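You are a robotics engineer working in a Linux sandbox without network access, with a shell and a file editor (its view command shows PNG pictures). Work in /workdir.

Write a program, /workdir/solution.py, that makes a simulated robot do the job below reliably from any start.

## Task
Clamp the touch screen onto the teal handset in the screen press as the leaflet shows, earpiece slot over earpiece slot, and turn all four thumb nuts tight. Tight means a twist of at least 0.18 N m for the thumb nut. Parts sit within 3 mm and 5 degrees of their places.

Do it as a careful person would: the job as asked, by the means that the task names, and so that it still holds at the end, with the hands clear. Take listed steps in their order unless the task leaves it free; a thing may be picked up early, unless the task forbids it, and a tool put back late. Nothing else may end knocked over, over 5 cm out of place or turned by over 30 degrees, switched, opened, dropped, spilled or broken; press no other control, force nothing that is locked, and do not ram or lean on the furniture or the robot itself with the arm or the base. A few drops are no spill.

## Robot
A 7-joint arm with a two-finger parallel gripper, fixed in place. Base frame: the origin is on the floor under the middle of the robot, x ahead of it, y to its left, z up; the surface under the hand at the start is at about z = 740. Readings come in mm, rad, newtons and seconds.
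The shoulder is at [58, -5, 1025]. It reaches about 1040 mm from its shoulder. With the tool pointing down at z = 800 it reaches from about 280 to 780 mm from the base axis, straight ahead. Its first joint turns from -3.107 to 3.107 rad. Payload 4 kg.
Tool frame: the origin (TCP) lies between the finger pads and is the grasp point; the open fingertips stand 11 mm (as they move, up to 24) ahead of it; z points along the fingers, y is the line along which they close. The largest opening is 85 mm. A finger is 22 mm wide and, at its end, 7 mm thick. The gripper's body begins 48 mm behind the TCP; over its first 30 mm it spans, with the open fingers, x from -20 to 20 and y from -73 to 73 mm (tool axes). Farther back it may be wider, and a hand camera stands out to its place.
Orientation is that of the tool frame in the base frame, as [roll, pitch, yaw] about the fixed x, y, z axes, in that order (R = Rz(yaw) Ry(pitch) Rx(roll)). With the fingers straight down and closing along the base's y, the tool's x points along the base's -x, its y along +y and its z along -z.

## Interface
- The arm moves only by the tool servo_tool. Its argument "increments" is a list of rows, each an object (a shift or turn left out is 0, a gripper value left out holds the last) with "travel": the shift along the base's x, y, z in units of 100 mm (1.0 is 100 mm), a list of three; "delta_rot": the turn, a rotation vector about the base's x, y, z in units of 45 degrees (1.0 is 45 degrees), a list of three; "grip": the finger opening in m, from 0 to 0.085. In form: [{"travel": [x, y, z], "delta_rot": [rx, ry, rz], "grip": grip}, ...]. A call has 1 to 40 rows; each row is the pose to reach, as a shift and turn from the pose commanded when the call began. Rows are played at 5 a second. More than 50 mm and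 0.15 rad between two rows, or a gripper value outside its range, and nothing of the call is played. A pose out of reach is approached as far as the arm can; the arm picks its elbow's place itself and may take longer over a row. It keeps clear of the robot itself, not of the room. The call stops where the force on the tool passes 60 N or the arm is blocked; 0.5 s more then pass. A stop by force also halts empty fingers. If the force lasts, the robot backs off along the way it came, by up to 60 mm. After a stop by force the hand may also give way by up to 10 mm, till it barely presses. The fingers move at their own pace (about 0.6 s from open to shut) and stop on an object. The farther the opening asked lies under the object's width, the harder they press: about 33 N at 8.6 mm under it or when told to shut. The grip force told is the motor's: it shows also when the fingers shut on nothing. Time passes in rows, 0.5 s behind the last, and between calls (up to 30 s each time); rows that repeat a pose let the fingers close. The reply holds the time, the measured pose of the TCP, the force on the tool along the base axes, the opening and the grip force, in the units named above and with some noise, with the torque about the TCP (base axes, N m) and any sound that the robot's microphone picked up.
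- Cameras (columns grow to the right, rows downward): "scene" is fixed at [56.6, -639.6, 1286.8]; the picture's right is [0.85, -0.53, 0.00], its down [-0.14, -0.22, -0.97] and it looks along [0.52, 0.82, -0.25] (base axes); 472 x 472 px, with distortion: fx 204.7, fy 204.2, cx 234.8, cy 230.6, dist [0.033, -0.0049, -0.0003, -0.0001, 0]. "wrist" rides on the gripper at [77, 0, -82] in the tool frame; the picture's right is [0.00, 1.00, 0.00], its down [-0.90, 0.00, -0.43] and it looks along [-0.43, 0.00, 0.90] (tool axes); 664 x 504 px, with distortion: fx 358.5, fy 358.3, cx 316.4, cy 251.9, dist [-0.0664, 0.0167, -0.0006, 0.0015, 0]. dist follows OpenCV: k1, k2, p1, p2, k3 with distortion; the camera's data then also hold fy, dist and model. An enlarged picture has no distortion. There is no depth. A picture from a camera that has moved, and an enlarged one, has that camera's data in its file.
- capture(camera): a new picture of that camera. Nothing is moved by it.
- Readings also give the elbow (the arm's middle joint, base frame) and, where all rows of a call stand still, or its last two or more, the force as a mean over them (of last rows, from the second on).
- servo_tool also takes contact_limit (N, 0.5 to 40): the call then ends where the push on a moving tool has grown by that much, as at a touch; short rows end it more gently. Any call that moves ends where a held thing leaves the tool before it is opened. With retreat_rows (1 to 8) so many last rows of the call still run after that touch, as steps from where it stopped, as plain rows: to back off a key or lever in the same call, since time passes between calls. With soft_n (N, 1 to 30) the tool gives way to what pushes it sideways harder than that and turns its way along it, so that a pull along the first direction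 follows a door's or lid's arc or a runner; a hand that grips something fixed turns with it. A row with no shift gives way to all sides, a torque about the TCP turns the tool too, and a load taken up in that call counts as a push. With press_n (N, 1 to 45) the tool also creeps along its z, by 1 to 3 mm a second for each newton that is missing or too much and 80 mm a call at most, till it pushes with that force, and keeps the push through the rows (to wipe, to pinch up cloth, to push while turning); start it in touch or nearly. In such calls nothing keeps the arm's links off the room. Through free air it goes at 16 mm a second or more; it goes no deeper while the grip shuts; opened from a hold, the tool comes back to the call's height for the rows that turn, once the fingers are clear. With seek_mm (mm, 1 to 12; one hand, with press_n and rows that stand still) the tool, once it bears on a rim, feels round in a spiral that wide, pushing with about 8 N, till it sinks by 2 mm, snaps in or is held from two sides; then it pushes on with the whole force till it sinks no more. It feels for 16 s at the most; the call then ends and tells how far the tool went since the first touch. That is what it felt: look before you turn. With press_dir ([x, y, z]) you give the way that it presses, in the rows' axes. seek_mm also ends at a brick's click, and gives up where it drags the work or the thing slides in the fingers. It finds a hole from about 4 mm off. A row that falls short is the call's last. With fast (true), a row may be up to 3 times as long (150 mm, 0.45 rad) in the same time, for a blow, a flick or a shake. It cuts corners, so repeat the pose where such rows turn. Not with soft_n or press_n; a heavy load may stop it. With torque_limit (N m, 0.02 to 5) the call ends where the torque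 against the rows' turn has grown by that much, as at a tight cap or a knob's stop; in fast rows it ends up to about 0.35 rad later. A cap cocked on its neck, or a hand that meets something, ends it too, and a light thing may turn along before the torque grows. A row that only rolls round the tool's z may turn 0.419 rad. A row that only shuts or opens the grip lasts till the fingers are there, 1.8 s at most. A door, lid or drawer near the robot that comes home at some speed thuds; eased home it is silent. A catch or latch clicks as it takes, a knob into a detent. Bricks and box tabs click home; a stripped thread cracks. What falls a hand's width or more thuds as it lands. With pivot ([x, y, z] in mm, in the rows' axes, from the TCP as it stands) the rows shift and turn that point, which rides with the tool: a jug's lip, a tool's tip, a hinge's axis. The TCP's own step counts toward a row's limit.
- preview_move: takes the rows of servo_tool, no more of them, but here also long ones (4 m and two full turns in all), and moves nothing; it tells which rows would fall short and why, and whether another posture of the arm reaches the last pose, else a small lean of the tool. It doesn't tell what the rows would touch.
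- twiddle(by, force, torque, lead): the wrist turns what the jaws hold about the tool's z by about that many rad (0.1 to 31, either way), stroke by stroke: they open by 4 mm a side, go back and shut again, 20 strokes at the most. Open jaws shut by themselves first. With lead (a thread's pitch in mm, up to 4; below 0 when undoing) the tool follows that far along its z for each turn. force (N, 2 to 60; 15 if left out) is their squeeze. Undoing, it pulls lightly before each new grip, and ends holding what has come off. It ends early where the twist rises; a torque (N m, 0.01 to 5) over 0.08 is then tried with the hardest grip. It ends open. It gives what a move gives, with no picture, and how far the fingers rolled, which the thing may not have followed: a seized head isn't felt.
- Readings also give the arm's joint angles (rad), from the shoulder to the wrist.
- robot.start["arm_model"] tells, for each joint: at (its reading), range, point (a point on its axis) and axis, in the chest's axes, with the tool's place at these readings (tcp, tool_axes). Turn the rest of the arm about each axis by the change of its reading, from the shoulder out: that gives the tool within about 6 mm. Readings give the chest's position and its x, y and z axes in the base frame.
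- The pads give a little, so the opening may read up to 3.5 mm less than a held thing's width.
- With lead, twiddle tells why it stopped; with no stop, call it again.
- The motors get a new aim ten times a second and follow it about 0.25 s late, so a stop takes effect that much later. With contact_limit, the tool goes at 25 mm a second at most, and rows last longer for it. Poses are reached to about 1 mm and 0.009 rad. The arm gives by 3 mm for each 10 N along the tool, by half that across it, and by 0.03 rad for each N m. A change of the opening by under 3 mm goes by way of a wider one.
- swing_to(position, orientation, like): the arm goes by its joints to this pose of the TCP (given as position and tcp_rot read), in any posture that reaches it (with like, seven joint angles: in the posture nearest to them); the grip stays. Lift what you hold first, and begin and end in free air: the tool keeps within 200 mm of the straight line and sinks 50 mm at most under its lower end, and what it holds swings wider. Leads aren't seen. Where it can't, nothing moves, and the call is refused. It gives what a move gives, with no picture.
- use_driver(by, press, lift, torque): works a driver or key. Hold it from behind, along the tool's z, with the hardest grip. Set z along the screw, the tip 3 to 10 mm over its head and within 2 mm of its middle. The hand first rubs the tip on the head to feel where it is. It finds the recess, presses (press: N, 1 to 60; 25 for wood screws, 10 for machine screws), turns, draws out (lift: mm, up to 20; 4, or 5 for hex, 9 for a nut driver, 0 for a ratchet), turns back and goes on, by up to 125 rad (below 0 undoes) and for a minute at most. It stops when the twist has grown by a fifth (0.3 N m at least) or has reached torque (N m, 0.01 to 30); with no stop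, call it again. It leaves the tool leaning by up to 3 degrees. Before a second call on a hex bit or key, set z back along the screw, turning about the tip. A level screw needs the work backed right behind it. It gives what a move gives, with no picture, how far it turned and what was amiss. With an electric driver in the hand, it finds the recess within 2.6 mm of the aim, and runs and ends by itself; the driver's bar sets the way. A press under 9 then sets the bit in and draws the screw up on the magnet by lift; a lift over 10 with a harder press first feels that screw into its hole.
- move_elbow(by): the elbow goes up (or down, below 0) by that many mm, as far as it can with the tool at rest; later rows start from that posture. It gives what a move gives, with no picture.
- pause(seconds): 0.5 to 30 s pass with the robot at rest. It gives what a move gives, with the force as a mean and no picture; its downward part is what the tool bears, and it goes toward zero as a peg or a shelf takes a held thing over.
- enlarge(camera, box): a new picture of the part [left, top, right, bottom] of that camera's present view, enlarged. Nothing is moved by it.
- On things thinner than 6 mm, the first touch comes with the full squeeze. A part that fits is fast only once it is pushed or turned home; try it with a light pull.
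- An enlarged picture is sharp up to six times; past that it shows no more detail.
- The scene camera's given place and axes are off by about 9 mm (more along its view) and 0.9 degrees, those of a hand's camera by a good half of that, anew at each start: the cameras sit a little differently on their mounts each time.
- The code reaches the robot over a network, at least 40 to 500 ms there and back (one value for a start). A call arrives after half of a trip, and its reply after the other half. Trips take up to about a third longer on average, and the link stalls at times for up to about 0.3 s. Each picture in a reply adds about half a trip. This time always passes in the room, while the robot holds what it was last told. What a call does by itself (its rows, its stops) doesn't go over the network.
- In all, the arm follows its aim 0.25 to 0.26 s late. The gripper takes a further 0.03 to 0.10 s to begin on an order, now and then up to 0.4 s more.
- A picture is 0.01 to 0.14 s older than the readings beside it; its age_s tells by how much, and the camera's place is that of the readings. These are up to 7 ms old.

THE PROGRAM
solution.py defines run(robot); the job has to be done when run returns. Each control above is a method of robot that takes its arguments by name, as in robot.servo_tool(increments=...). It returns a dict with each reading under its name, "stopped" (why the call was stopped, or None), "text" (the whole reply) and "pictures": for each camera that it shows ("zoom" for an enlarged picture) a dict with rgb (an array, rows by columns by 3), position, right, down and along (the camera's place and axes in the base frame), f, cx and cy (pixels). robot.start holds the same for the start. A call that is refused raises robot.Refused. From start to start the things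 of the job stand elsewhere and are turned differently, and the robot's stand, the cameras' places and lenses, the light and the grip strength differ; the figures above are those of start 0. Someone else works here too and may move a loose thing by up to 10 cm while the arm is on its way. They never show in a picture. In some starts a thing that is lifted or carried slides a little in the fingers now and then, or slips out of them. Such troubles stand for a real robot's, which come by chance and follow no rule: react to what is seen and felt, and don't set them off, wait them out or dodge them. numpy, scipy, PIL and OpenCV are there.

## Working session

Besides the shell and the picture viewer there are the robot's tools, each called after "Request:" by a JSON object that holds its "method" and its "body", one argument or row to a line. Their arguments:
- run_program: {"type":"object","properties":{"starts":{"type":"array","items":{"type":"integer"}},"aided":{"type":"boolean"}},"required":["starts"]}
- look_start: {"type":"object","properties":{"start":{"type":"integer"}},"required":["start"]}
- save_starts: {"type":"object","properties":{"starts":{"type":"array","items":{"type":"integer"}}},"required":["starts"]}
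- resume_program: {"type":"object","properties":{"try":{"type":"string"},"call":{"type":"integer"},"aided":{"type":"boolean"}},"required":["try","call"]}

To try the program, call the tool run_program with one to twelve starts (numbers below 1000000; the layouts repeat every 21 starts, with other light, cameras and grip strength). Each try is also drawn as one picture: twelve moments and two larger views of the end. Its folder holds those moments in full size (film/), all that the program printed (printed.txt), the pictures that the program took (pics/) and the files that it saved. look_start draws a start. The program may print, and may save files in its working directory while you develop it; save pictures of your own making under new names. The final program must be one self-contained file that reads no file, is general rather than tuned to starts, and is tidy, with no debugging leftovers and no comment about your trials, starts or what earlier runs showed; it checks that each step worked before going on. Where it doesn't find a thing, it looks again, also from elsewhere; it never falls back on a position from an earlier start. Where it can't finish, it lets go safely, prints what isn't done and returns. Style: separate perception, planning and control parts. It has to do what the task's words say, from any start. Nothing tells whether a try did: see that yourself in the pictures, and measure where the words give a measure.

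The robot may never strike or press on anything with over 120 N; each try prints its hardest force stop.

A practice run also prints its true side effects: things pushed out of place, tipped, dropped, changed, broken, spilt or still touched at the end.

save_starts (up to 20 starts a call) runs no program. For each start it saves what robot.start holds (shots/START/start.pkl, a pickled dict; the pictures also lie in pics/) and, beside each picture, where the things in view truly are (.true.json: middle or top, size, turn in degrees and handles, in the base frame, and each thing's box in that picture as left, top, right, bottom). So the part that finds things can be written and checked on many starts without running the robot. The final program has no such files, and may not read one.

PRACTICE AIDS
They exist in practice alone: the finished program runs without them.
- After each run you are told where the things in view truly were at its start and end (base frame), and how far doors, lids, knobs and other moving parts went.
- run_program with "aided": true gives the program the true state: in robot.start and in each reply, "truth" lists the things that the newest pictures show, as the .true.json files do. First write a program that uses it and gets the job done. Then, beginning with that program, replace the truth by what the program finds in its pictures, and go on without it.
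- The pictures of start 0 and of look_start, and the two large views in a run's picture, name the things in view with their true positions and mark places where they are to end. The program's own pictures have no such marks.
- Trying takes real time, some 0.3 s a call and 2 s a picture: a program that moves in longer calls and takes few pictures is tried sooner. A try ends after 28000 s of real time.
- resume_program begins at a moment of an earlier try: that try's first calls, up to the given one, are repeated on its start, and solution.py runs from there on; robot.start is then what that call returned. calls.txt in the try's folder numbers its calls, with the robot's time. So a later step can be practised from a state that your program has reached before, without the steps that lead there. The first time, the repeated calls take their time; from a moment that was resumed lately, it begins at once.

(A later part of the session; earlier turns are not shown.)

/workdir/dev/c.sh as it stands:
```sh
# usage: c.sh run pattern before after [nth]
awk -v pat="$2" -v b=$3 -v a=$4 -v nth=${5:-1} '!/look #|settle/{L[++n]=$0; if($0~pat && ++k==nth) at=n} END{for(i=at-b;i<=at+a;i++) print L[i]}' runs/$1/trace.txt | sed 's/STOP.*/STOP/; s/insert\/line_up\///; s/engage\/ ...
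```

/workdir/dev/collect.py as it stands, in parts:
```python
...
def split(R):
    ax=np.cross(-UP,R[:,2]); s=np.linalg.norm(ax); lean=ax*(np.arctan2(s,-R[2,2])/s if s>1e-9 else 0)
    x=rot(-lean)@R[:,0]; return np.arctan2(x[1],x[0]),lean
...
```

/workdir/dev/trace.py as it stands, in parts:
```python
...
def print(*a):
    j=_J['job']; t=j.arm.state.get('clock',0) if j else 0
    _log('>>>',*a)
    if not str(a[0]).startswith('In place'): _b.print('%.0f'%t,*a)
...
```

```bash
cd /workdir && cat src/s_arm.py src/u_hand.py
```

```text
# ======================================================================================
# Control
# ======================================================================================

class Failure(Exception):
    """The job can't be finished."""


class Setback(Failure):
    """A step has gone wrong in a way that another try may mend."""


class Arm:
    """Moves the robot by poses, and takes its pictures."""

    STIFFNESS = np.array([4.5, 4.5, 2.2])  # N per mm

    def __init__(self, robot):
        self.robot, self.state = robot, robot.start
        self.overview = robot.start["pictures"]["wrist"]
        self.bias = pose()
        self.aim = self.pose
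        self.rig = Rig(inverse(self.pose) @ reported_camera(self.overview))

    @property
    def reading(self):
        return pose(self.state["position"], Rotation.from_euler("xyz", self.state["tcp_rot"]).as_matrix())

    @property
    def pose(self):
        """The tool's pose in agreement with the last picture."""
        return self.reading @ self.bias

    @property
    def opening(self):
        return float(np.clip(self.state["width"], 0, 85))

    @property
    def force(self):
        return np.array(self.state.get("mean force", self.state["ft_force"]), float)

    def call(self, name, **arguments):
        """Runs one of the robot's own motions, after which it holds the pose that it has come to."""
        try:
            self.state = getattr(self.robot, name)(**arguments)
        except self.robot.Refused as refusal:
            raise Setback(f"the robot refused a motion ({refusal})") from refusal
        self.aim = self.pose

    def play(self, poses, grip=None, **options):
        """Plays poses as rows. Tells whether they all ran to the end."""
        rows = [{"travel": ((T[:3, 3] - self.aim[:3, 3]) / 100).tolist(),
                 "delta_rot": (turn_vector(T[:3, :3] @ self.aim[:3, :3].T) / (np.pi / 4)).tolist()} for T in poses]
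        if grip is not None:
            for row in rows:
                row["grip"] = float(np.clip(grip, 0, 85)) / 1000
        self.call("servo_tool", increments=rows, **options)
        whole = not self.state["stopped"]
        if whole and "press_n" not in options and not any("out of reach" in key for key in self.state):
            self.aim = poses[-1].copy()
        return whole

    def follow(self, poses, step=42.0, twist=0.135, **options):
        """Goes through poses in rows of at most a step (mm) and a twist (rad). Tells whether it got to the end."""
        rows, last = [], self.aim
        for T in poses:
            distance, angle = gap(last, T)
            count = int(np.ceil(max(distance / step, angle / twist) - 0.02))
            rows += [between(last, T, k / count) for k in range(1, count + 1)]
            last = rows[-1] if rows else last
        rows.append(poses[-1])
        return all(self.play(rows[k:k + 36], **options) for k in range(0, len(rows), 36))

    def line(self, goal, **options):
        return self.follow([goal], **options)

    def grip(self, opening):
        self.play([self.aim], opening)

    def settle(self, goal, tolerance=0.35, tries=5):
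        """Takes out what the servo leaves of the way to a pose, by halves, as its joints stick and slip."""
        for _ in range(tries):
            distance, angle = gap(self.pose, goal)
            if np.linalg.norm((self.pose - goal)[:3, 3] * (1, 1, 0.4)) < tolerance and angle < 0.012:
                break
            self.aim = self.pose
            self.line(between(self.aim, goal, 0.5 if distance < 2.5 else 1.0))
        self.aim = goal.copy() if gap(self.pose, goal)[0] < 2 else self.pose

    def feel(self, goal, limit):
        """Moves gently to a pose or until it touches. Returns how far over the pose it has stopped."""
        self.line(goal, step=5.0, contact_limit=limit)
        return self.pose[2, 3] - goal[2, 3]

    def lower(self, goal, limit, enough):
        """Feels down until it is near enough over a pose, going on after touches that pass. Tells if it got there."""
        short = self.pose[2, 3] - goal[2, 3]
        for growth in (0, 2, 4, 4):
            last, short = short, self.feel(goal, limit + growth)
            if short < enough or (growth and last - short < 0.7):
                break
        return short < enough

    def bear(self, push, way):
        """Shifts the tool until it is pushed up so hard (N) and hardly sideways. Tells if that came within a way."""
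        start = self.pose[2, 3]
        for _ in range(8):
            excess = self.force - UP * push
            if np.linalg.norm(excess) < 2 or abs(self.pose[2, 3] - start) > way:
                break
            self.line(shifted(self.aim, excess / self.STIFFNESS))
        self.aim = self.pose
        return abs(self.pose[2, 3] - start) <= way and abs(self.force[2] - push) < 3

    def travel(self, goal, bench, load=None, grip=None, then=()):
        """Rises, goes round the shoulder to over a pose without winding the wrist past its stop, and on from there."""
        outline = hand_corners(self.opening if grip is None else grip)
        if load is not None:
            outline = np.vstack([outline, load.corners])
        start, wrist = to_polar(self.aim), self.state["joint angles"][6]
        if abs(start[3]) > 2.4 and start[3] * wrist < 0:
            start[3] += 2 * np.pi * np.sign(wrist)
        poses = [aloft(T, outline, bench) for T in path(start, to_polar(goal))]
        if not self.follow(poses + list(then), grip=grip):
            raise Setback(f"the arm was stopped on its way ({self.state['stopped']})")
        if gap(self.pose, self.aim)[0] > 3:
            self.play([self.aim] * 3)
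        self.raise_elbow()

    def raise_elbow(self):
        sag = SHOULDER[2] + UPPER_ARM * np.cos(joint_angles(self.pose)[1]) - self.state["elbow"][2]
        if sag > 15:
            self.call("move_elbow", by=float(sag + 5))

    def unfold(self):
        """Brings an arm that starts in another posture into the one with the elbow up and ahead."""
        joints, (azimuth, _, _, yaw, *_) = self.state["joint angles"], to_polar(self.pose)
        if joints[1] < 0 or abs(joints[2]) > 1.6:
            goal = from_polar(azimuth, 450, 1050, 110 * DEG)
            self.line(from_polar(azimuth, 450, 1050, yaw))
            self.line(goal)
            self.call("swing_to", position=goal[:3, 3].tolist(), like=joint_angles(goal).tolist(),
                      orientation=Rotation.from_matrix(goal[:3, :3]).as_euler("xyz").tolist())

    def look(self, points=None):
        """A picture of the hand camera at rest, enlarged to the points if any are given."""
        for _ in range(3):
            box = None if points is None else self.frame(points)
            reply = self.robot.capture(camera="wrist") if box is None else self.robot.enlarge(camera="wrist", box=box)
            view = View(reply["pictures"]["wrist" if box is None else "zoom"], self.opening, self.rig)
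            if gap(view.tool, self.reading)[0] < 1.4 + 2 / (1 + self.rig.samples):
                self.rig.note(inverse(self.reading) @ view.reported)
                self.bias = inverse(self.reading) @ view.tool
                break
            self.play([self.aim] * 2)
        self.aim = self.pose
        return view

    def frame(self, points, margin=14.0):
        """The box of the camera's view that holds the points with a margin (mm); None if that is most of it."""
        view = View(self.overview, self.opening, self.rig)
        view.reported = self.pose @ self.rig.mount
        pixels = np.clip(view.project(points), 0, view.size)
        depth = max(apply(inverse(view.camera), points)[:, 2].mean(), 60)
        share = max(((np.ptp(pixels, axis=0) + 2 * margin * view.focal / depth) / view.size).max(), 1 / 6)
        if share > 0.9:
            return None
        half = share * view.size / 2
        middle = np.clip((pixels.min(axis=0) + pixels.max(axis=0)) / 2, half, view.size - half)
        return [int(round(c)) for c in (*(middle - half), *(middle + half))]


class Hand:
    """Takes parts up, and sets them down on the table or in the press."""

    def __init__(self, arm, bench, scout):
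        self.arm, self.bench, self.scout = arm, bench, scout
        self.load = None  # the part in the fingers, with its pose in the tool frame
        self.origin = None  # where it lay

    def grips(self, shape):
        return self.arm.opening > shape.grip_width - 4.5 and self.arm.state["gripper_force"] > 5

    def close_on(self, shape):
        self.arm.grip(shape.grip_width - shape.squeeze)
        return self.grips(shape)

    def check_load(self):
        """Notes a part that has left the fingers as lying somewhere under the hand."""
        if self.load is not None and not self.grips(self.load.shape):
            shape, T, self.load = self.load.shape, self.arm.pose @ self.load.T, None
            self.bench.loose.insert(0, Part(shape, flat_pose(*T[:2, 3], self.bench.table, yaw_of(T))))
            raise Setback(f"the {shape.name} has left the fingers")

    def carry(self, goal):
        try:
            self.arm.travel(goal, self.bench, self.load)
        finally:
            self.check_load()

    def pick(self, part, grasp):
        arm, bench, shape = self.arm, self.bench, part.shape
        arm.travel(grasp.tool, bench, grip=grasp.opening, then=[shifted(grasp.tool, UP * 50)])
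        view = arm.look(part.corners)
        seen = fit(shape, part.T, [view], 2.5, (5, 5, 0.3, 0.005, 0.005, 0.1), bench.around(part), axes=np.eye(3))
        if seen.support < 0.35 or gap(seen.T, part.T)[0] > 3:
            raise Setback(f"the {shape.name} has moved")
        short = arm.feel(grasp.tool, 6)
        if short > 4.5 - min(shape.grip_height, 0) / 2:
            y = grasp.opening / 2 + 4
            bench.bumps.append(apply(arm.pose, [(0, -y, fingertip(grasp.opening)), (0, y, fingertip(grasp.opening))]))
            raise Setback(f"the fingers met something beside the {shape.name}")
        if not arm.state["stopped"]:
            arm.settle(grasp.tool, tolerance=0.5, tries=2)
        if not self.close_on(shape):
            arm.grip(grasp.opening)
            raise Setback(f"the fingers missed the {shape.name}")
        held = inverse(arm.pose) @ grasp.tool @ grasp.held
        held[1, 3] = grasp.held[1, 3]
        if shape is NUT:
            held = spun(held, wrap(12 * yaw_of(inverse(held) @ inverse(arm.pose) @ part.T)) / 12)
        self.load, self.origin = Part(shape, held), part.T
        bench.loose.remove(part)
        if np.linalg.norm(part.middle[:2] - bench.base.middle[:2]) < 100 and part.T[2, 3] > bench.table + 12:
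            self.draw_out()

    def draw_out(self):
        """Lifts the load gently out of the press, and lets go of it if it is stuck."""
        arm = self.arm
        rise = self.bench.table + STUD_TOP + 5 - apply(arm.pose, self.load.corners)[:, 2].min()
        goal = shifted(arm.aim, UP * rise)
        if rise > 0 and not any(arm.feel(goal, 8) > -3 for _ in range(3)):
            self.leave()
            raise Setback("a part is stuck in the press")

    def leave(self):
        """Lets go of the load and rises from it. Returns the part as it was last held."""
        self.check_load()
        part, self.load = Part(self.load.shape, self.arm.pose @ self.load.T), None
        self.bench.loose.insert(0, part)
        self.arm.grip(max(release_opening(part.shape), self.arm.opening + 8))
        self.rise()
        return part

    def rise(self):
        self.arm.travel(self.arm.aim, self.bench)

    def park(self, target=None):
        """Sets the load down on a free part of the table."""
        arm, bench, shape = self.arm, self.bench, self.load.shape
        if target is None:
            places = parking_places(shape, bench) + equal_poses(shape, self.origin)
            target = best_target(shape, self.load.T, places, bench.tops(), bench)[1]
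        target = self.origin if target is None else target
        tool = shifted(target @ inverse(self.load.T), UP * release_height(shape, self.load.T, target))
        self.carry(tool)
        arm.line(shifted(tool, UP * 35))
        arm.feel(shifted(tool, -UP * 5), 4)
        part = self.leave()
        part.T = shifted(part.T, -UP * max(part.bottom - bench.table - 3, 0))

    def measure_load(self):
        """Finds how the load lies between the pads, in whose plane it may slide down and turn."""
        shape = self.load.shape
        view = self.arm.look(apply(self.arm.pose, self.load.corners))
        self.check_load()
        believed, across = view.tool @ self.load.T, unit(view.tool[:3, 1] * (1, 1, 0))
        axes = np.c_[np.cross(across, UP), across, UP]
        drift, dip, spin = (0.4, 0.01, 0.3) if shape.round else (3.0, 0.1, 0.03)
        kept = fit(shape, believed, [view], 2.0, (drift, 1, 3, 0.01, dip, spin), axes=axes)
        starts = [turned_about(believed, apply(view.tool, UP * 18), angle * across) for angle in (0, 0.15, -0.15)]
        slid = max((fit(shape, start, [view], 5.0, (2 * drift, 1, 8, 0.03, 0.3, spin), axes=axes) for start in starts),
                   key=lambda result: result.support)
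        best = slid if slid.support > kept.support + 0.06 else kept
        if best.support < 0.38:
            raise Setback(f"the {shape.name} can't be made out in the fingers")
        self.load.T = inverse(view.tool) @ best.T

    def line_up(self, seat, target):
        """Brings the load to just over what guides it into its seat. Returns the tool pose that seats it."""
        arm, bench, shape = self.arm, self.bench, self.load.shape
        self.carry(target @ inverse(self.load.T))
        self.measure_load()
        self.scout.track_press(self.load)
        place = nearest_equal(shape, self.scout.place_of(seat), arm.pose @ self.load.T)
        tool = place @ inverse(self.load.T)
        if gap(tool, arm.pose)[1] > (5 if shape.round else 12) * DEG or not can_place(shape, self.load.T, place, bench):
            raise Setback(f"the {shape.name} lies askew in the fingers")
        drop = release_height(shape, self.load.T, place)
        entry = shifted(tool, place[:3, 2] * (seat.entry + 3 + drop - seat.T[2, 3]))
        arm.line(entry)
        arm.settle(entry)
        self.check_load()
        return shifted(tool, place[:3, 2] * drop), drop

    def seek(self):
        """Feels round for the stud that the load bears on, and then eases off."""
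        self.arm.play([self.arm.aim] * 3, press_n=8, seek_mm=4, press_dir=[0, 0, -1])
        self.arm.call("pause", seconds=0.5)
        self.arm.bear(3, 3.0)

    def insert(self, seat, target):
        """Lowers the load into its seat. Returns the part, let go of there."""
        arm, shape = self.arm, seat.shape
        for attempt in range(3):
            tool, drop = self.line_up(seat, target)
            extra = 0 if drop else 1.0
            seated = arm.lower(shifted(tool, -UP * extra), 6 if shape.round else 4, extra + (4 if shape.round else 2.2))
            if shape.round and attempt and not seated:
                self.seek()
            self.check_load()
            if seated or (shape.round and arm.pose[2, 3] - tool[2, 3] < 11):
                part = self.leave()
                part.T = nearest_equal(shape, self.scout.place_of(seat), part.T)
                return part
            self.draw_out()
        raise Setback(f"the {shape.name} doesn't go into its place")
```

```bash
cd /workdir && cat src/v_nuts.py src/w_job.py
```

```text
LEAD = 1.0 / (2 * np.pi)  # mm that a nut sinks per rad


@dataclass
class Thread:
    """A nut on its stud, and the height of its underside in the base's frame."""
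    seat: Seat
    height: float
    tight: bool = False

    def pose(self, bench):
        return bench.base.T @ pose((*self.seat.T[:2, 3], self.height))

    @property
    def way(self):
        """How far the nut stands over its seat."""
        return self.height - self.seat.T[2, 3]


class Spanner:
    """Turns the thumb nuts with the fingers, stroke by stroke."""

    OPEN = 38.0
    SNUG, ENOUGH, TIGHT = 0.15, 0.27, 0.42  # N m; a weak grip can't give the last of these
    SLIP = 0.0115  # N m that the fingers surely pass to a nut, per N of grip

    def __init__(self, arm, bench, scout, hand):
        self.arm, self.bench, self.scout, self.hand = arm, bench, scout, hand

    def stroke_at(self, place):
        stroke = plan_stroke(place, self.bench)
        if stroke is None:
            raise Setback("a stud is out of reach")
        return stroke

    def twist(self, nut, angle, pace, lead=LEAD, **options):
        """Turns the hand clockwise about a nut's axis, by a pace (rad) a row. Returns how far, and if all the way."""
        start, axis = self.arm.aim, nut[:3, 2]
        count = int(np.ceil(abs(angle) / pace))
        poses = [shifted(turned_about(start, nut[:3, 3], -axis * a), -axis * a * lead)
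                 for a in np.linspace(0, angle, count + 1)[1:]]
        whole = self.arm.follow(poses, twist=1.02 * pace, **options)
        half = count // 2
        return angle * (half + 1) / count - turn_vector(self.arm.pose @ inverse(poses[half])) @ axis, whole

    def engage(self, seat, target, stroke):
        """Sets the held nut on its stud and turns it until it stays under a light pull. Returns the nut, let go of."""
        arm, hand = self.arm, self.hand
        for attempt in range(3):
            tool, _ = hand.line_up(seat, target)
            place = self.scout.place_of(seat)
            if not arm.lower(shifted(tool, UP * (THREAD_TOP - 2.5 - seat.T[2, 3])), 5, 3.8) or attempt:
                hand.seek()
            arm.bear(5, 4.0)
            hand.check_load()
            turned, whole = self.twist(place, stroke.heading(place, arm.aim) - stroke.end, 0.13, torque_limit=self.SNUG)
            if not whole:
                self.twist(place, -max(turned, 0.2), 0.13)
            elif arm.bear(-6, 2.5):
                arm.bear(0, 2.5)
                nut = hand.leave()
                self.scout.track_press()
                nut.T = Thread(seat, THREAD_TOP - turned * LEAD).pose(self.bench)
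                return nut
            hand.draw_out()
        raise Setback("the nut doesn't take the thread")

    def approach(self, thread, angle):
        """Brings the open fingers round a nut, ready to turn it by an angle. Returns the stroke and the nut's height."""
        arm, bench = self.arm, self.bench
        stroke = self.stroke_at(thread.pose(bench))
        heading = stroke.beginning(angle)
        arm.travel(stroke.tool(thread.pose(bench), heading), bench, grip=self.OPEN)
        self.scout.track_press()
        height = self.seen_height(thread)
        if arm.feel(stroke.tool(thread.pose(bench), heading), 6) > 4:
            raise Setback("the fingers met something beside a nut")
        return stroke, height

    def seen_height(self, thread):
        nut = self.scout.sight_on_stud(thread.pose(self.bench))
        if not nut.sure:
            raise Setback(f"{thread.seat.label} can't be made out on its stud")
        return (inverse(self.bench.base.T) @ nut.part.T)[2, 3]

    def turn(self, thread, stroke, angle, torque, pace):
        """Turns a nut that is between the fingers by an angle at most. Returns how far, and whether it resisted."""
        arm, total = self.arm, 0.0
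        quick = 0.4 if stroke.pitch == 0 else 0.13
        while total < angle - 0.1:
            nut, start = thread.pose(self.bench), stroke.beginning(angle - total)
            if arm.opening < self.OPEN - 3:
                arm.grip(self.OPEN)
            back = stroke.heading(nut, arm.aim) - start
            if abs(back) > 0.05:
                self.twist(nut, back, quick, lead=0)
            arm.settle(stroke.tool(nut, start), tolerance=0.6, tries=3)
            if not self.hand.close_on(NUT):
                arm.grip(self.OPEN)
                raise Setback("the fingers missed a nut on its stud")
            limit = min(torque, max(self.SLIP * arm.state["gripper_force"], self.ENOUGH))
            turned, whole = self.twist(nut, min(angle - total, start - stroke.end), min(pace, quick), torque_limit=limit)
            total += turned
            thread.height -= turned * LEAD
            if not whole:
                return total, True
        return total, False

    def let_go(self):
        self.arm.grip(self.OPEN)
        self.hand.rise()

    def run_down(self, thread):
        """Spins a nut down to just over its collar. Tells whether it has followed the fingers there."""
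        angle = (thread.way - 0.1) / LEAD
        stroke, before = self.approach(thread, angle)
        turned, _ = self.turn(thread, stroke, angle, self.SNUG, 0.4)
        self.let_go()
        self.scout.track_press()
        lag = turned * LEAD - (before - self.seen_height(thread))
        if lag > 1.5:
            thread.height += lag
        return thread.way < 1.2

    def tighten(self, thread, angle):
        """Goes to a nut and turns it on by an angle at most. Returns how far it went."""
        stroke, _ = self.approach(thread, angle)
        turned, thread.tight = self.turn(thread, stroke, angle, self.TIGHT, 0.08)
        self.let_go()
        return turned


# ======================================================================================
# The job
# ======================================================================================

class Job:
    """Works through the leaflet, looking again and trying anew after each setback."""

    TRIES = 10

    def __init__(self, robot):
        self.arm, self.bench = Arm(robot), Bench(table=740.0)
        self.scout = Scout(self.arm, self.bench)
        self.hand = Hand(self.arm, self.bench, self.scout)
        self.spanner = Spanner(self.arm, self.bench, self.scout, self.hand)
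        self.todo, self.threads = leaflet_steps(), []

    @property
    def wanted(self):
        return Counter(seat.shape for seat in self.todo)

    def persist(self, step, *arguments):
        """Repeats a step until it tells that it is done."""
        for _ in range(self.TRIES):
            try:
                self.free_hand()
                if self.scout.base_in_doubt:
                    self.scout.locate_base(self.wanted)
                if step(*arguments):
                    return
            except Setback as setback:
                print(f"Setback: {setback}.")
            self.scout.base_in_doubt = self.scout.base_in_doubt or self.bench.base is not None
        raise Failure("a step has failed too often")

    def free_hand(self):
        self.hand.check_load()
        if self.hand.load is not None:
            self.hand.park()
        self.hand.rise()

    def get_ready(self):
        self.arm.unfold()
        self.scout.survey({**self.wanted, BASE: 1})
        self.scout.base_in_doubt = True
        return True

    def fill(self, seat):
        """One try at a seat. A part that can't go there as it lies is set down elsewhere for the next try."""
        bench, scout, hand, shape = self.bench, self.scout, self.hand, seat.shape
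        part, place = scout.locate(shape, self.wanted), scout.place_of(seat)
        if fills(part, place):
            return self.accept(seat, part)
        if shape is NUT:
            stroke = self.spanner.stroke_at(place)
            grasp = plan_transfer(part, [spun(place, stroke.start)], bench, exact=True, pitches=[stroke.pitch])
        else:
            grasp = plan_transfer(part, equal_poses(shape, place), bench, exact=True)
        if grasp is None:
            self.move_aside(part)
            return False
        hand.pick(part, grasp)
        part = self.spanner.engage(seat, grasp.target, stroke) if shape is NUT else hand.insert(seat, grasp.target)
        seen = scout.sight_in_seat(shape, part.T)
        placed = seen.sure and fills(seen.part, scout.place_of(seat))
        if seen.sure and not (placed and shape is NUT):
            part.T = seen.part.T
        return placed and self.accept(seat, part)

    def move_aside(self, part):
        """Sets a part down level on a free place. A round one that can't be righted at once goes on its rim."""
        places = parking_places(part.shape, self.bench)
        grasp = plan_transfer(part, places, self.bench, exact=False)
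        if grasp is None and part.shape.round and tilt_of(part.T) > 45 * DEG:
            grasp = plan_transfer(part, rim_places(part.shape, places), self.bench, exact=False)
        if grasp is None:
            self.bench.loose.sort(key=lambda other: other is part)
            self.bench.bumps.clear()
            raise Setback(f"the hand can't get at the {part.shape.name}")
        self.hand.pick(part, grasp)
        self.hand.park(grasp.target)

    def accept(self, seat, part):
        bench = self.bench
        found = inverse(bench.base.T) @ part.T
        if seat.shape is NUT:
            self.threads.append(Thread(seat, min(found[2, 3], THREAD_TOP)))
        T = found if seat.shape is MOULD else seat.T
        bench.built.append(Part(seat.shape, flat_pose(*T[:2, 3], seat.T[2, 3], yaw_of(T))))
        bench.loose = [other for other in bench.loose if other is not part]
        bench.bumps.clear()
        self.todo.remove(seat)
        print(f"In place: {seat.label}.")
        return True

    def tighten(self):
        """Goes crosswise from nut to nut, a little at a time, until a last round finds that none of them gives."""
        for _ in range(8):
            slack = [thread for thread in self.threads if not thread.tight]
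            turns = [self.spanner.tighten(thread, 2.4) for thread in slack or self.threads]
            if not slack and max(turns) < 0.9:
                return True
            if min(thread.way for thread in self.threads) < -4:
                break
        return False

    def work(self):
        self.persist(self.get_ready)
        while self.todo:
            self.persist(self.fill, self.todo[0])
        for thread in self.threads:
            self.persist(self.spanner.run_down, thread)
        self.persist(self.tighten)

    def stand_clear(self):
        try:
            self.free_hand()
            azimuth, distance, *_ = to_polar(self.arm.aim)
            self.arm.travel(from_polar(azimuth, min(distance, 520), self.bench.table + 220), self.bench)
        except Setback as setback:
            print(f"The hand could not be taken clear: {setback}.")

    def left_undone(self):
        tight = [thread.seat for thread in self.threads if thread.tight]
        return [seat.label for seat in self.todo] + (["tightening the nuts"] if len(tight) < len(STUDS) else [])


def run(robot):
    job = Job(robot)
    try:
        job.work()
    except Failure as failure:
        print(f"Stopping: {failure}.")
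    job.stand_clear()
    undone = job.left_undone()
    print(f"Not done: {', '.join(undone)}." if undone else "The screen is clamped and all four nuts are tight.")
```

```bash
cd /workdir && W=170 sh dev/c.sh 024_start51 "askew" 50 25; cat runs/024_start51/printed.txt
```

```text
 525 761.9 move_aside/park r3 [268.4 444.93 801.5 ] y64 F [-0.9 -0.1 -0.3] Mz 0.03 w 27.5 gf 35.9 
 526 764.4 move_aside/park/feel r9 [268.5 445.83 765.6 ] y64 F [-0.2 -0.3 0.6] Mz 0.02 w 27.5 gf 35.8 STOP
 527 765.4 park/leave/grip r1 [268.5 445.83 765.5 ] y64 F [ 0. -0.16 0.02] Mz 0.02 w 36.0 gf 0.1 
 528 766.7 leave/rise/travel r4 [265.7 448.13 872.6 ] y64 F [ 0.9 0.3 -0.1] Mz 0.02 w 36.0 gf 0.0 
 529 768.0 leave/rise/travel r3 [265.6 448.13 871.9 ] y64 F [ 0.11 0.11 -0.1 ] Mz 0.01 w 36.0 gf 0.0 
 530 768.8 free_hand/rise/travel r1 [265.6 448.13 872. ] y64 F [0.06 0.14 0.14] Mz 0.02 w 36.0 gf 0.0 
 531 770.0 free_hand/rise/travel r3 [265.6 448.13 872. ] y64 F [-0.1 0.07 0.06] Mz 0.0 w 36.0 gf 0.0 
 532 772.4 inspect/views_from/travel r9 [350.28 407.04 919.99] y48 F [ 0.2 -0.6 1.1] Mz 0.0 w 85.2 gf 0.0 
 534 774.1 inspect/views_from/travel r5 [439.59 326.38 920.64] y48 F [-0.1 0.3 0.5] Mz -0.02 w 85.2 gf 0.0 
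 examine base at [402.58 376.85 740.06] yaw 43.7 tilt 0.8 moved [-0.36 0.22 0.54] sup 0.60 lik 0.97
=== state 535 nut 4
 536 777.3 inspect/views_from/travel r7 [304.99 387.33 865.7 ] y65 F [ 0.1 0. -0.3] Mz 0.0 w 85.2 gf 0.1 
 538 778.8 inspect/views_from/travel r4 [197.31 438.07 863.56] y65 F [ 0.1 -0.3 0.7] Mz -0.02 w 85.2 gf 0.0 
 examine nut at [263.8 435.4 740.2] yaw 61.3 tilt 0.0 moved [ 0.17 -0.68 -1.9 ] sup 0.76 lik 1.00
 grasp nut polar [ 64.92 480.74 765.98 26.38 0. 0. ] open 40 cost 0.3 held [ 0. -0. 25.78 0.01 0.01 -0. ]
 540 783.6 pick/travel r9 [265.75 433.9 817.3 ] y91 F [-1.2 0.4 -0.3] Mz 0.01 w 41.0 gf 0.1 
 fit nut pick moved [ 0.18 -0.01 -0.02 -0.02 0.02 0.03] sup 0.75 n 163
 542 786.8 pick/feel r12 [264.53 437.19 766.34] y91 F [0.1 0.4 0.1] Mz -0.01 w 41.0 gf 0.1 
 544 788.8 pick/close_on/grip r1 [264.03 435.69 765.73] y91 F [-0.27 0.09 -0.01] Mz 0.02 w 28.2 gf 36.3 
 545 792.2 line_up/carry/travel r14 [464.21 362.64 872.32] y160 F [ 0. 0.9 -0.3] Mz 0.01 w 28.2 gf 35.6 
 546 793.6 carry/travel/raise_elbow move_elbow r0 [464.11 363.44 871.82] y159 F [ 0.6 -0.4 -1.1] Mz 0.01 w 28.2 gf 35.6 
 fit nut measure_load moved [ 0.06 -0.24 0.02 -0.47 -0.1 -0.26] sup 0.76 n 137
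 fit nut measure_load moved [ 0.25 -0.43 0.19 -1.44 -0.36 -0.16] sup 0.78 n 137
 fit nut measure_load moved [-0.8 -0.44 0.33 -1.58 8.28 -0.4 ] sup 0.78 n 137
 fit nut measure_load moved [-1.98 -0.22 -1.27 0.09 16.11 -0.93] sup 0.48 n 141
 fit base track_press moved [ 0.2 -0.12 -0.03 0. 0. 0.18] sup 0.57 n 145
 549 795.5 engage/line_up r2 [464.2 365.42 848.02] y160 F [ 0.3 0.9 -0.1] Mz -0.02 w 28.2 gf 36.3 
 lined up: off [-0.23 0.11 9.53] goal z 837.2 drop 0.0
 553 799.7 engage/lower/feel r3 [465.19 365.52 840.92] y160 F [-0.3 1.5 -0.5] Mz -0.01 w 28.2 gf 35.9 STOP
 554 800.7 engage/bear r2 [465.19 365.52 840.92] y160 F [-0.7 -2.1 4.3] Mz 0.01 w 28.2 gf 35.7 
 555 801.5 engage/bear r1 [465.19 365.52 840.92] y160 F [-1.7 -1.2 5.7] Mz -0.03 w 28.2 gf 36.1 
 556 802.3 engage/bear r1 [465.2 365.52 840.92] y160 F [-1. 0.8 3.7] Mz -0.06 w 28.2 gf 35.6 
 557 809.5 engage/twist r33 [466.25 364.89 839.23] y-75 F [2.6 0.7 1.7] Mz 0.01 w 28.2 gf 35.5 
 twist 4.10 of 4.10 True
 558 810.5 engage/bear r2 [466.25 364.89 839.23] y-75 F [ 3.1 1.2 -3.6] Mz -0.02 w 28.2 gf 35.9 
 559 811.5 engage/bear r2 [466.25 364.89 839.33] y-75 F [ 3. 1.4 -4.5] Mz -0.02 w 28.2 gf 35.5 
 560 812.5 engage/bear r2 [466.25 364.89 839.33] y-75 F [ 2.3 2.7 -5.7] Mz -0.03 w 28.2 gf 35.4 
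 561 813.3 engage/bear r1 [466.25 364.89 839.33] y-75 F [ 3. 2.1 -7.1] Mz -0.05 w 28.2 gf 35.7 
 562 814.3 engage/bear r2 [466.25 364.99 839.33] y-75 F [ 0. -1.9 -6.9] Mz -0.05 w 28.2 gf 35.5 
 563 815.1 engage/bear r1 [466.35 364.99 839.33] y-75 F [-1.5 -3.3 -7.4] Mz -0.01 w 28.2 gf 35.9 
 564 816.1 engage/bear r2 [466.35 364.99 839.33] y-75 F [-1.7 -1.9 -5.3] Mz -0.03 w 28.2 gf 35.7 
 565 816.9 engage/bear r1 [466.25 364.99 839.33] y-75 F [ 1.1 -1.1 -9. ] Mz -0.03 w 28.2 gf 35.7 
 566 818.1 engage/draw_out/feel r3 [462.95 364.8 846.03] y-75 F [ -3.4 1.4 -14.9] Mz -0.04 w 27.4 gf 36.1 
 567 825.5 line_up/carry/travel r34 [463.8 363.82 874.32] y160 F [ 0.4 0.1 -0.4] Mz 0.02 w 25.9 gf 35.6 
 fit nut measure_load moved [ 0.07 0.01 -1.62 0.1 0.45 -9.81] sup 0.46 n 115
 fit nut measure_load moved [-2.81 0.16 -3.17 0.27 12.66 -7.37] sup 0.70 n 113
 fit nut measure_load moved [-4.48 0.09 -2.67 -0.58 21.31 -7.06] sup 0.71 n 113
 fit nut measure_load moved [-1.18 0.23 -3.5 1.24 4.11 -7.59] sup 0.69 n 114
 fit base track_press moved [ 0.11 -1.94 0. 0. 0. 0.85] sup 0.10 n 148
 fit base track_press moved [ 3.14 -4.61 -0.02 0. 0. -5.89] sup 0.35 n 146
>>> Setback: the nut lies askew in the fingers.
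 570 830.5 park/carry/travel r17 [326.87 511.91 874.4 ] y71 F [-0.4 0.2 0.3] Mz 0.0 w 25.9 gf 35.8 
 571 831.8 free_hand/park r3 [327.07 511.11 803.7 ] y70 F [ 0.8 0. -0.2] Mz -0.02 w 25.9 gf 36.2 
 572 834.2 free_hand/park/feel r9 [327.67 511.81 770.2 ] y70 F [-0.5 -0.5 1. ] Mz 0.02 w 25.9 gf 35.6 STOP
 573 835.1 park/leave/grip r1 [327.77 511.71 770.1 ] y70 F [-0.01 0.16 0.24] Mz -0.01 w 36.1 gf 0.1 
 574 836.6 leave/rise/travel r4 [329.07 512.31 872.1 ] y70 F [0. 0. 0.2] Mz -0.03 w 36.1 gf 0.0 
 575 837.4 free_hand/rise/travel r1 [329.07 512.01 871.5 ] y70 F [ 0.17 -0.07 0.4 ] Mz 0.03 w 36.1 gf 0.0 
 576 839.4 inspect/views_from/travel r7 [356.48 407.54 919.99] y47 F [-0.1 -0.1 -0.6] Mz 0.02 w 85.3 gf 0.1 
 578 841.2 inspect/views_from/travel r5 [444.07 324.62 919.97] y47 F [-0.3 -0.6 0.2] Mz -0.03 w 85.3 gf 0.1 
 examine base at [412.93 371.01 732.88] yaw 37.6 tilt 5.7 moved [ 5.39 -4.18 -7.23] sup 0.33 lik 0.23
>>> The base is not where it was expected; looking for it.
 580 843.6 search_about/views_from/travel r3 [492.76 350.91 930.3 ] y47 F [-0.4 -0.1 0.5] Mz 0.0 w 85.3 gf 0.1 
 582 845.6 search_about/views_from/travel r6 [376.46 458.34 930.3 ] y47 F [-0.6 0.2 0.1] Mz -0.01 w 85.3 gf 0.1 
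 584 847.3 search_about/views_from/travel r5 [302.62 380.06 930.35] y47 F [-0.4 -0.3 -0.4] Mz 0.0 w 85.3 gf 0.1 
 586 849.2 search_about/views_from/travel r6 [421.88 271.01 929.98] y47 F [0. 0.3 0.4] Mz -0.01 w 85.3 gf 0.0 
 recognised [('base', [418.0, 365.0, 747.0])]
 588 851.6 inspect/views_from/travel r3 [450.6 313.22 921.13] y45 F [-0.7 -0.7 -1.3] Mz 0.02 w 85.3 gf 0.1 
 590 853.3 inspect/views_from/travel r5 [365.47 395.62 919.33] y45 F [-0.2 0.6 0.1] Mz 0.02 w 85.3 gf 0.1 
 examine base at [417.44 364.19 739.94] yaw 37.8 tilt 0.8 moved [-0.34 -0.45 0.65] sup 0.62 lik 0.95
=== state 591 nut 4
 592 856.0 inspect/views_from/travel r4 [367.77 457.97 866.13] y63 F [-0.7 1.1 -0.7] Mz 0.0 w 85.3 gf 0.1 
 594 857.8 inspect/views_from/travel r5 [260.87 514.17 864.24] y62 F [-1. -1.3 -1. ] Mz 0.02 w 85.3 gf 0.0 
 examine nut at [328.94 514.23 739.96] yaw 62.5 tilt 0.0 moved [-0.23 -0.51 -1.47] sup 0.75 lik 1.00
 grasp nut polar [ 62.39 580.31 765.74 -14.92 0. 0. ] open 40 cost 0.3 held [-0. -0. 25.78 0. -0.01 0. ]
 596 862.0 pick/travel r9 [330.1 514.67 817.04] y48 F [-0.3 -0.1 0.4] Mz -0.02 w 40.3 gf 0.1 
 fit nut pick moved [ 0.18 -0.09 -0. -0. 0.01 0.24] sup 0.75 n 157
826 Setback: the nut lies askew in the fingers.
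841 The base is not where it was expected; looking for it.
1517 The screen is clamped and all four nuts are tight.
```

```bash
cd /workdir && W=150 sh dev/c.sh 024_start58 "nut has left" 28 3; cat runs/024_start58/printed.txt; W=150 sh dev/c.sh 024_start57 "stuck" 32 22; cat runs/024_start57/printed.txt
```

```text
 549 763.9 line_up/carry/travel r1 [367.27 421.1 871.71] y-167 F [-0.29 -0.1 -0.24] Mz -0.01 w 25.5 gf 29.0 
 fit nut measure_load moved [-0. -0.07 0.96 -0.05 -0.08 0.32] sup 0.70 n 111
 fit nut measure_load moved [ 0.09 -0.07 1.01 -0.11 -0.3 0.43] sup 0.70 n 111
 fit nut measure_load moved [-0.58 -0.38 1.26 -3.34 7.52 0.01] sup 0.70 n 111
 fit nut measure_load moved [ 0.79 0.2 0.89 2.87 -7.99 -0.06] sup 0.71 n 110
 fit base track_press moved [ 1.76 -0.78 -0.01 0. 0. 1.4 ] sup 0.47 n 250
 552 765.5 engage/line_up r2 [369.1 420.64 846.05] y-166 F [ 0.7 0.3 -1. ] Mz -0.01 w 25.5 gf 28.6 
 lined up: off [-0.11 0.22 10.05] goal z 835.1 drop 0.0
 554 767.8 engage/lower/feel r3 [368.99 420.33 840.15] y-166 F [ 0.1 0.4 -0.2] Mz -0.03 w 25.5 gf 28.2 STOP
 555 785.0 engage/seek r3 [365.11 418.55 838.86] y-164 F [ 0.64 -0.22 7.09] Mz -0.15 w 25.5 gf 28.9 {'the tool went since the first touch': '[-3.8, -1
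 556 786.1 engage/seek pause r0 [365.11 418.55 838.86] y-164 F [ 2.2 -0.34 8.51] Mz -0.19 w 25.5 gf 28.8 
 557 787.1 engage/seek/bear r2 [365.11 418.55 838.86] y-164 F [2.9 1.2 5.4] Mz -0.18 w 25.5 gf 29.0 
 558 788.1 engage/seek/bear r2 [365.11 418.65 838.86] y-164 F [1.8 0.3 3.2] Mz -0.18 w 25.5 gf 29.0 
 559 789.1 engage/bear r2 [365.11 418.65 838.86] y-164 F [-1.5 -1.8 5.5] Mz -0.18 w 25.5 gf 28.6 
 560 789.9 engage/bear r1 [365.11 418.65 838.86] y-164 F [ 0.3 -2.2 5.4] Mz -0.16 w 25.5 gf 29.0 
 561 790.6 engage/bear r1 [365.11 418.65 838.86] y-164 F [1.4 0.8 3.9] Mz -0.16 w 25.5 gf 28.9 
 562 798.5 engage/twist r36 [365.88 418.45 837.55] y-62 F [-7.4 1. 6.6] Mz 0.0 w 25.5 gf 29.1 
 twist 4.49 of 4.50 True
 563 799.5 engage/bear r2 [365.88 418.55 837.55] y-62 F [-3.8 2.2 -4.1] Mz 0.01 w 25.5 gf 29.0 
 564 800.4 engage/bear r2 [365.88 418.55 837.55] y-62 F [-1. 3.1 -4.9] Mz 0.0 w 25.5 gf 28.6 
 565 801.4 engage/bear r2 [365.88 418.55 837.55] y-62 F [-2. 1.3 -7.4] Mz 0.03 w 25.5 gf 28.6 
 566 802.2 engage/bear r1 [365.78 418.55 837.55] y-62 F [-1.8 1.4 -6.7] Mz 0.07 w 25.5 gf 28.5 
 567 803.0 engage/bear r1 [365.78 418.55 837.55] y-62 F [-1.4 2.6 -5.9] Mz 0.04 w 25.5 gf 28.8 
 568 803.8 engage/bear r1 [365.78 418.55 837.55] y-62 F [-2.2 0.6 -6.7] Mz 0.01 w 25.5 gf 28.8 
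 569 804.6 engage/bear r1 [365.78 418.55 837.55] y-62 F [-2.9 0.5 -6.5] Mz 0.0 w 25.5 gf 28.6 
 570 805.4 engage/bear r1 [365.78 418.55 837.65] y-62 F [-1.4 -1.9 -9.2] Mz 0.05 w 25.5 gf 28.5 
 571 806.6 engage/draw_out/feel r3 [364.98 419.55 845.75] y-62 F [ 0.4 1.9 -15. ] Mz -0.02 w 25.9 gf 28.8 
 572 811.8 line_up/carry/travel r36 [369.07 424.78 884.35] y89 F [ 0.5 -0.3 -1.4] Mz -0.01 w 14.6 gf 0.1 STOP
>>> Setback: the nut has left the fingers.
 573 812.6 free_hand/rise/travel r1 [368.37 424.08 882.55] y90 F [-0.31 -0.09 -0.02] Mz 0.01 w 14.6 gf 0.0 
 574 814.6 inspect/views_from/travel r7 [439.21 418.41 918.34] y54 F [0.4 0.7 0. ] Mz 0.03 w 85.0 gf 0.1 
 576 816.3 inspect/views_from/travel r5 [341.08 490.89 919.79] y54 F [ 0.6 0.1 -0.2] Mz -0.01 w 85.0 gf 0.0 
151 Setback: the mould has left the fingers.
177 Setback: the mould has left the fingers.
812 Setback: the nut has left the fingers.
818 The base is not where it was expected; looking for it.
1653 The screen is clamped and all four nuts are tight.
 568 795.8 pick/travel r3 [541.32 250.7 823.57] y44 F [-0.28 -0.07 0.11] Mz 0.0 w 40.7 gf 0.1 
 fit nut pick moved [ 0.22 -0.02 0.01 -0.01 0. -0. ] sup 0.79 n 157
 570 799.0 pick/feel r12 [535.98 250.81 771.33] y44 F [ 0.2 -0.1 -0.9] Mz 0.0 w 40.7 gf 0.1 
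 573 801.8 pick/close_on/grip r1 [537.38 250.11 771.43] y44 F [ 0.21 0.2 -0.09] Mz 0.02 w 26.7 gf 25.7 
 574 806.2 line_up/carry/travel r19 [395.95 388.28 872.73] y152 F [-0.9 -0.3 0.4] Mz -0.02 w 26.7 gf 26.2 
 575 807.4 carry/travel/raise_elbow move_elbow r0 [396.05 388.18 873.23] y151 F [ 0.6 0. -0.8] Mz 0.01 w 26.7 gf 25.6 
 fit nut measure_load moved [ 0.05 -0.07 -0.57 0.07 0.1 0. ] sup 0.78 n 119
 fit nut measure_load moved [-0. -0.03 -0.6 0.22 0.23 0.04] sup 0.78 n 119
 fit nut measure_load moved [-1.06 0.26 -0.37 2.38 8.39 -0.08] sup 0.78 n 119
 fit nut measure_load moved [ 1.11 -0.33 -0.67 -1.94 -7.93 0.15] sup 0.78 n 119
 fit base track_press moved [-0.13 0.64 -0. -0. 0. -0.15] sup 0.54 n 249
 578 809.1 engage/line_up r2 [397.34 388.88 847.1 ] y152 F [ 0.7 -1.2 -1.3] Mz -0.01 w 26.7 gf 25.6 
 lined up: off [ 0.29 0.03 10.24] goal z 836.9 drop 0.0
 579 810.4 engage/lower/feel r3 [396.85 387.97 841.8 ] y152 F [-0.6 0.4 0.8] Mz -0.01 w 26.1 gf 25.9 STOP
 580 811.4 engage/bear r2 [396.85 387.97 841.8 ] y152 F [-0.8 -0.5 3.5] Mz 0.0 w 26.1 gf 26.0 
 581 818.2 engage/twist r31 [396.45 387.65 841. ] y-69 F [-1.1 -6.4 5. ] Mz 0.03 w 26.1 gf 25.4 
 twist 3.84 of 3.84 True
 582 819.1 engage/bear r2 [396.45 387.65 841. ] y-69 F [ 0.3 -2.4 -5.3] Mz 0.02 w 26.1 gf 25.6 
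 583 820.0 engage/bear r1 [396.45 387.65 841. ] y-69 F [ 0.4 -2.3 -9.3] Mz -0.05 w 26.1 gf 25.8 
 584 821.0 engage/bear r2 [396.45 387.65 841. ] y-68 F [-2.6 -1.2 -8.8] Mz 0.0 w 26.1 gf 26.2 
 585 822.0 engage/bear r2 [396.45 387.55 841. ] y-68 F [-2.1 1.6 -3.7] Mz 0.01 w 26.1 gf 25.3 
 586 822.9 engage/bear r2 [396.35 387.55 841. ] y-68 F [ 1.2 2.2 -6.2] Mz -0.04 w 26.1 gf 26.3 
 587 823.7 engage/bear r1 [396.45 387.55 841. ] y-68 F [-0.3 0.9 -3.5] Mz 0.01 w 26.1 gf 26.1 
 588 824.7 engage/bear r2 [396.35 387.55 841. ] y-68 F [ 0.6 0.8 -8. ] Mz 0.0 w 26.1 gf 25.8 
 589 825.7 engage/bear r2 [396.35 387.55 841. ] y-68 F [ 0.4 0.8 -9.2] Mz -0.01 w 26.1 gf 26.0 
 590 826.9 engage/draw_out/feel r3 [395.84 388.45 846.2 ] y-68 F [ 1.6 2.1 -14.2] Mz -0.03 w 26.1 gf 25.7 
 591 827.7 engage/draw_out/feel r1 [395.84 388.45 846.3 ] y-68 F [ 1.92 2.42 -14.75] Mz -0.03 w 26.1 gf 26.0 
 592 828.5 engage/draw_out/feel r1 [395.84 388.45 846.3 ] y-68 F [ 1.85 2.32 -14.58] Mz -0.04 w 26.1 gf 26.1 
 593 830.4 draw_out/leave/grip r1 [393.74 387.85 843.7 ] y-68 F [-0.98 -0.46 -1.5 ] Mz 0.03 w 36.1 gf 0.1 
 594 831.4 leave/rise/travel r2 [398.95 389.15 871.9 ] y-68 F [0.4 0.8 0. ] Mz 0.02 w 36.1 gf 0.1 
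 595 832.6 leave/rise/travel r3 [398.75 389.25 871.5 ] y-68 F [-0.09 0.26 -0.18] Mz -0.01 w 36.1 gf 0.1 
 596 834.0 rise/travel/raise_elbow move_elbow r0 [398.75 389.35 871.5 ] y-68 F [-0.3 -0.1 -1.1] Mz -0.02 w 36.1 gf 0.1 
>>> Setback: a part is stuck in the press.
 597 834.8 free_hand/rise/travel r1 [398.75 389.15 871.3 ] y-68 F [ 0.27 -0.01 -0.17] Mz 0.02 w 36.1 gf 0.1 
 598 839.0 inspect/views_from/travel r18 [468.69 382.34 919.29] y49 F [-0.6 -0.7 0.4] Mz -0.01 w 85.2 gf 0.1 
 600 840.8 inspect/views_from/travel r5 [376.92 462.88 920.89] y49 F [-0.4 -0.6 0.6] Mz 0.01 w 85.2 gf 0.1 
 examine base at [434.07 437.06 738.73] yaw -76.0 tilt 0.7 moved [-3.67 -1.13 -0.38] sup 0.64 lik 0.79
=== state 601 nut 4
 602 843.5 inspect/views_from/travel r4 [329.13 400.58 908.62] y49 F [-0.6 -0.4 0.2] Mz -0.01 w 85.2 gf 0.1 
 603 844.8 inspect/views_from/travel r3 [329.43 400.78 908.52] y49 F [-0.15 -0.2 -0.12] Mz 0.0 w 85.2 gf 0.0 
 605 846.5 inspect/views_from/travel r5 [418.85 321.68 912.76] y49 F [0.1 0.7 0.2] Mz -0.02 w 85.2 gf 0.1 
 examine nut at [392.8 387.41 815.57] yaw -60.8 tilt 0.0 moved [-2.89 -1. -4.38] sup 0.73 lik 1.00
>>> In place: nut 4.
 607 849.4 free_hand/rise/travel r1 [418.42 322.07 912.51] y49 F [-0.05 0.1 0.22] Mz 0.0 w 85.2 gf 0.0 
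=== state 607 tighten
 608 853.4 run_down/approach/travel r17 [492.51 413.77 870.41] y161 F [-0.2 -0.1 0. ] Mz 0.0 w 37.5 gf 0.0 
 609 854.7 approach/travel/raise_elbow move_elbow r0 [492.61 413.97 870.81] y161 F [-0.7 -0.1 -0.4] Mz -0.01 w 37.5 gf 0.1 
 fit base run_down/approach/track_press moved [-0.17 0.21 0.02 0. 0. -0.25] sup 0.57 n 117
 height nut 1 seen 76.50 believed 75.61
 612 857.7 run_down/approach/feel r8 [494.08 413.96 839.01] y161 F [-0.1 0.2 0.3] Mz 0.0 w 37.5 gf 0.0 
 616 861.5 turn/close_on/grip r1 [493.58 412.76 840.61] y161 F [-1.25 -1.78 0.42] Mz -0.04 w 27.3 gf 25.9 
 617 865.8 run_down/turn/twist r12 [494.17 411.76 839.41] y-74 F [ 0.5 -6.7 -0.7] Mz -0.01 w 25.8 gf 25.6 
 twist 4.11 of 4.10 True
 618 867.6 run_down/turn/grip r1 [494.07 411.96 839.61] y-75 F [ 0.4 -0.35 -0.58] Mz -0.04 w 38.1 gf 0.1 
 619 871.7 run_down/turn/twist r12 [494.38 414.16 839.41] y161 F [-0.4 -0.7 -0.1] Mz -0.01 w 38.1 gf 0.1 
531 Setback: the nut has left the fingers.
550 The nut is not where it was expected; looking for it.
834 Setback: a part is stuck in the press.
1523 The screen is clamped and all four nuts are tight.
```

```bash
cd /workdir && cat > dev/tug_stats.py <<'E'
import re,glob,sys
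for f in sorted(glob.glob('runs/02[3-9]*/trace.txt')):
    L=[l for l in open(f)]
    for i,l in enumerate(L):
        if 'engage/twist' in l:
            def P(l):
                v=re.findall(r'\[([^\]]*)\]',l); return [float(x) for x in v[0].split()],[float(x) for x in v[1].split()]
            p0,F0=P(l); out=[]; j=i+2
            while j<len(L) and 'engage/bear' in L[j]:
                p,F=P(L[j]); out.append('%.1f/%.0f(%.0f)'%(p[2]-p0[2],F[2],(F[0]**2+F[1]**2)**.5)); j+=1
            print(f[5:16],L[i+1].split()[1],'F0 %.0f(%.0f)'%(F0[2],(F0[0]**2+F0[1]**2)**.5),' '.join(out[:6]),len(out),L[j].split()[2][:22])
E
python3 dev/tug_stats.py
```

```text
024_start47 4.09 F0 3(4) 0.0/-8(2) 0.0/-6(3) 0.0/-6(1) 0.0/-1(2) 0.0/2(1) 0.0/1(0) 6 engage/leave/grip
024_start47 4.10 F0 4(5) 0.1/-5(1) 0.1/-2(4) 0.1/2(1) 3 engage/leave/grip
024_start47 4.09 F0 2(2) 0.0/-4(3) 0.0/-8(3) 0.0/-5(2) 0.0/-6(1) 0.0/-2(2) 0.0/1(2) 9 engage/leave/grip
024_start47 4.10 F0 3(4) 0.1/-1(1) 0.1/-7(1) 0.1/-4(1) 0.1/1(1) 4 engage/leave/grip
024_start48 4.36 F0 4(2) 0.0/-2(1) 0.0/-5(2) 0.0/-9(1) 0.0/-6(1) 0.0/-4(3) 0.0/2(1) 6 engage/leave/grip
024_start48 4.36 F0 5(1) 0.0/-0(3) 0.1/-12(3) 0.3/-5(1) 0.3/1(1) 4 engage/leave/grip
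024_start48 4.10 F0 3(3) 0.0/-4(4) 0.0/-4(3) 0.0/-8(2) 0.0/-9(1) 0.0/-7(1) 0.0/0(2) 6 engage/leave/grip
024_start48 4.37 F0 5(2) 0.0/-1(2) 0.0/-4(4) 0.0/-7(2) 0.2/-10(2) 0.0/-7(3) 0.0/-6(1) 9 engage/leave/grip
024_start51 4.09 F0 3(1) 0.0/-1(3) 0.0/-7(3) 0.0/-7(2) 0.0/-9(2) 0.0/-5(2) 0.0/-7(3) 8 engage/leave/grip
024_start51 4.36 F0 5(5) 0.0/-9(1) 0.0/-6(1) 0.0/0(3) 0.0/2(1) 0.0/0(0) 5 engage/leave/grip
024_start51 4.35 F0 4(1) 0.0/-6(3) 0.1/-8(1) 0.1/-5(3) 0.1/-6(1) 0.0/2(1) 0.0/-1(2) 8 engage/leave/grip
024_start51 4.10 F0 2(3) 0.0/-4(3) 0.1/-4(3) 0.1/-6(4) 0.1/-7(4) 0.1/-7(2) 0.1/-7(4) 8 engage/draw_out/feel
024_start51 3.84 F0 3(3) 0.0/-3(4) 0.0/-4(3) 0.0/-8(2) 0.0/-9(3) 0.0/-7(2) 0.0/-1(1) 6 engage/leave/grip
024_start52 4.36 F0 5(3) 0.0/-5(2) 0.0/-4(0) 0.0/2(2) 0.0/0(3) 0.0/0(2) 5 engage/leave/grip
024_start52 4.09 F0 4(2) 0.0/-3(3) 0.0/-4(4) -0.0/-11(2) 0.3/-8(2) 0.1/-4(1) 0.1/-1(1) 6 engage/leave/grip
024_start52 3.84 F0 5(4) 0.0/-2(4) 0.0/-6(3) 0.0/-10(3) 0.0/-7(2) 0.0/-7(1) 0.0/0(4) 11 engage/leave/grip
024_start52 4.09 F0 6(4) 0.0/-6(1) 0.0/-4(0) 0.0/1(1) 3 engage/leave/grip
024_start54 3.84 F0 3(1) 0.0/-4(1) 0.1/-9(1) 0.0/-7(1) 0.0/1(3) 0.0/2(2) 0.0/1(1) 6 engage/leave/grip
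024_start54 4.35 F0 5(2) 0.0/-3(3) 0.0/-7(3) 0.0/-8(2) 0.0/-6(2) 0.0/-5(2) 0.0/-7(1) 7 engage/leave/grip
024_start54 4.36 F0 3(1) 0.0/-2(1) 0.0/-6(1) 0.0/-1(1) 3 engage/leave/grip
024_start54 3.84 F0 5(3) 0.0/-4(3) 0.0/-6(3) 0.0/-7(2) 0.1/-9(1) 0.1/-6(1) 0.0/-1(1) 6 engage/leave/grip
024_start57 4.37 F0 4(2) 0.0/-4(2) 0.0/-4(2) 0.0/-8(2) 0.1/-8(1) 0.1/-9(1) 0.0/-7(1) 12 engage/leave/grip
024_start57 4.10 F0 6(6) 0.1/-7(2) 0.1/-6(4) 0.1/-6(3) 0.1/-7(2) 0.1/-2(3) 0.0/2(1) 9 engage/leave/grip
024_start57 4.38 F0 6(8) 0.0/-4(3) 0.0/-8(2) 0.0/-8(3) 0.0/-6(3) 0.0/-6(2) 0.0/-8(3) 11 engage/leave/grip
024_start57 3.84 F0 5(6) 0.0/-5(2) 0.0/-9(2) 0.0/-9(3) 0.0/-4(3) 0.0/-6(3) 0.0/-4(1) 8 engage/draw_out/feel
024_start58 4.10 F0 2(6) 0.0/-2(5) 0.0/-4(4) 0.0/-7(2) 0.0/-2(4) 0.0/-1(3) 0.0/1(2) 9 engage/leave/grip
024_start58 4.10 F0 6(2) 0.0/-3(3) 0.0/-10(2) 0.0/-8(2) 0.0/-6(3) 0.0/-5(2) 0.0/-6(1) 7 engage/leave/grip
024_start58 4.10 F0 3(2) 0.0/-4(5) 0.0/-3(3) 0.0/-4(4) 0.0/-11(1) 0.0/-10(2) 0.0/-8(3) 12 engage/leave/grip
024_start58 4.38 F0 5(1) 0.8/0(1) 4.2/-1(0) 2 engage/draw_out/feel
024_start58 4.49 F0 7(7) 0.0/-4(4) 0.0/-5(3) 0.0/-7(2) 0.0/-7(2) 0.0/-6(3) 0.0/-7(2) 8 engage/draw_out/feel
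```

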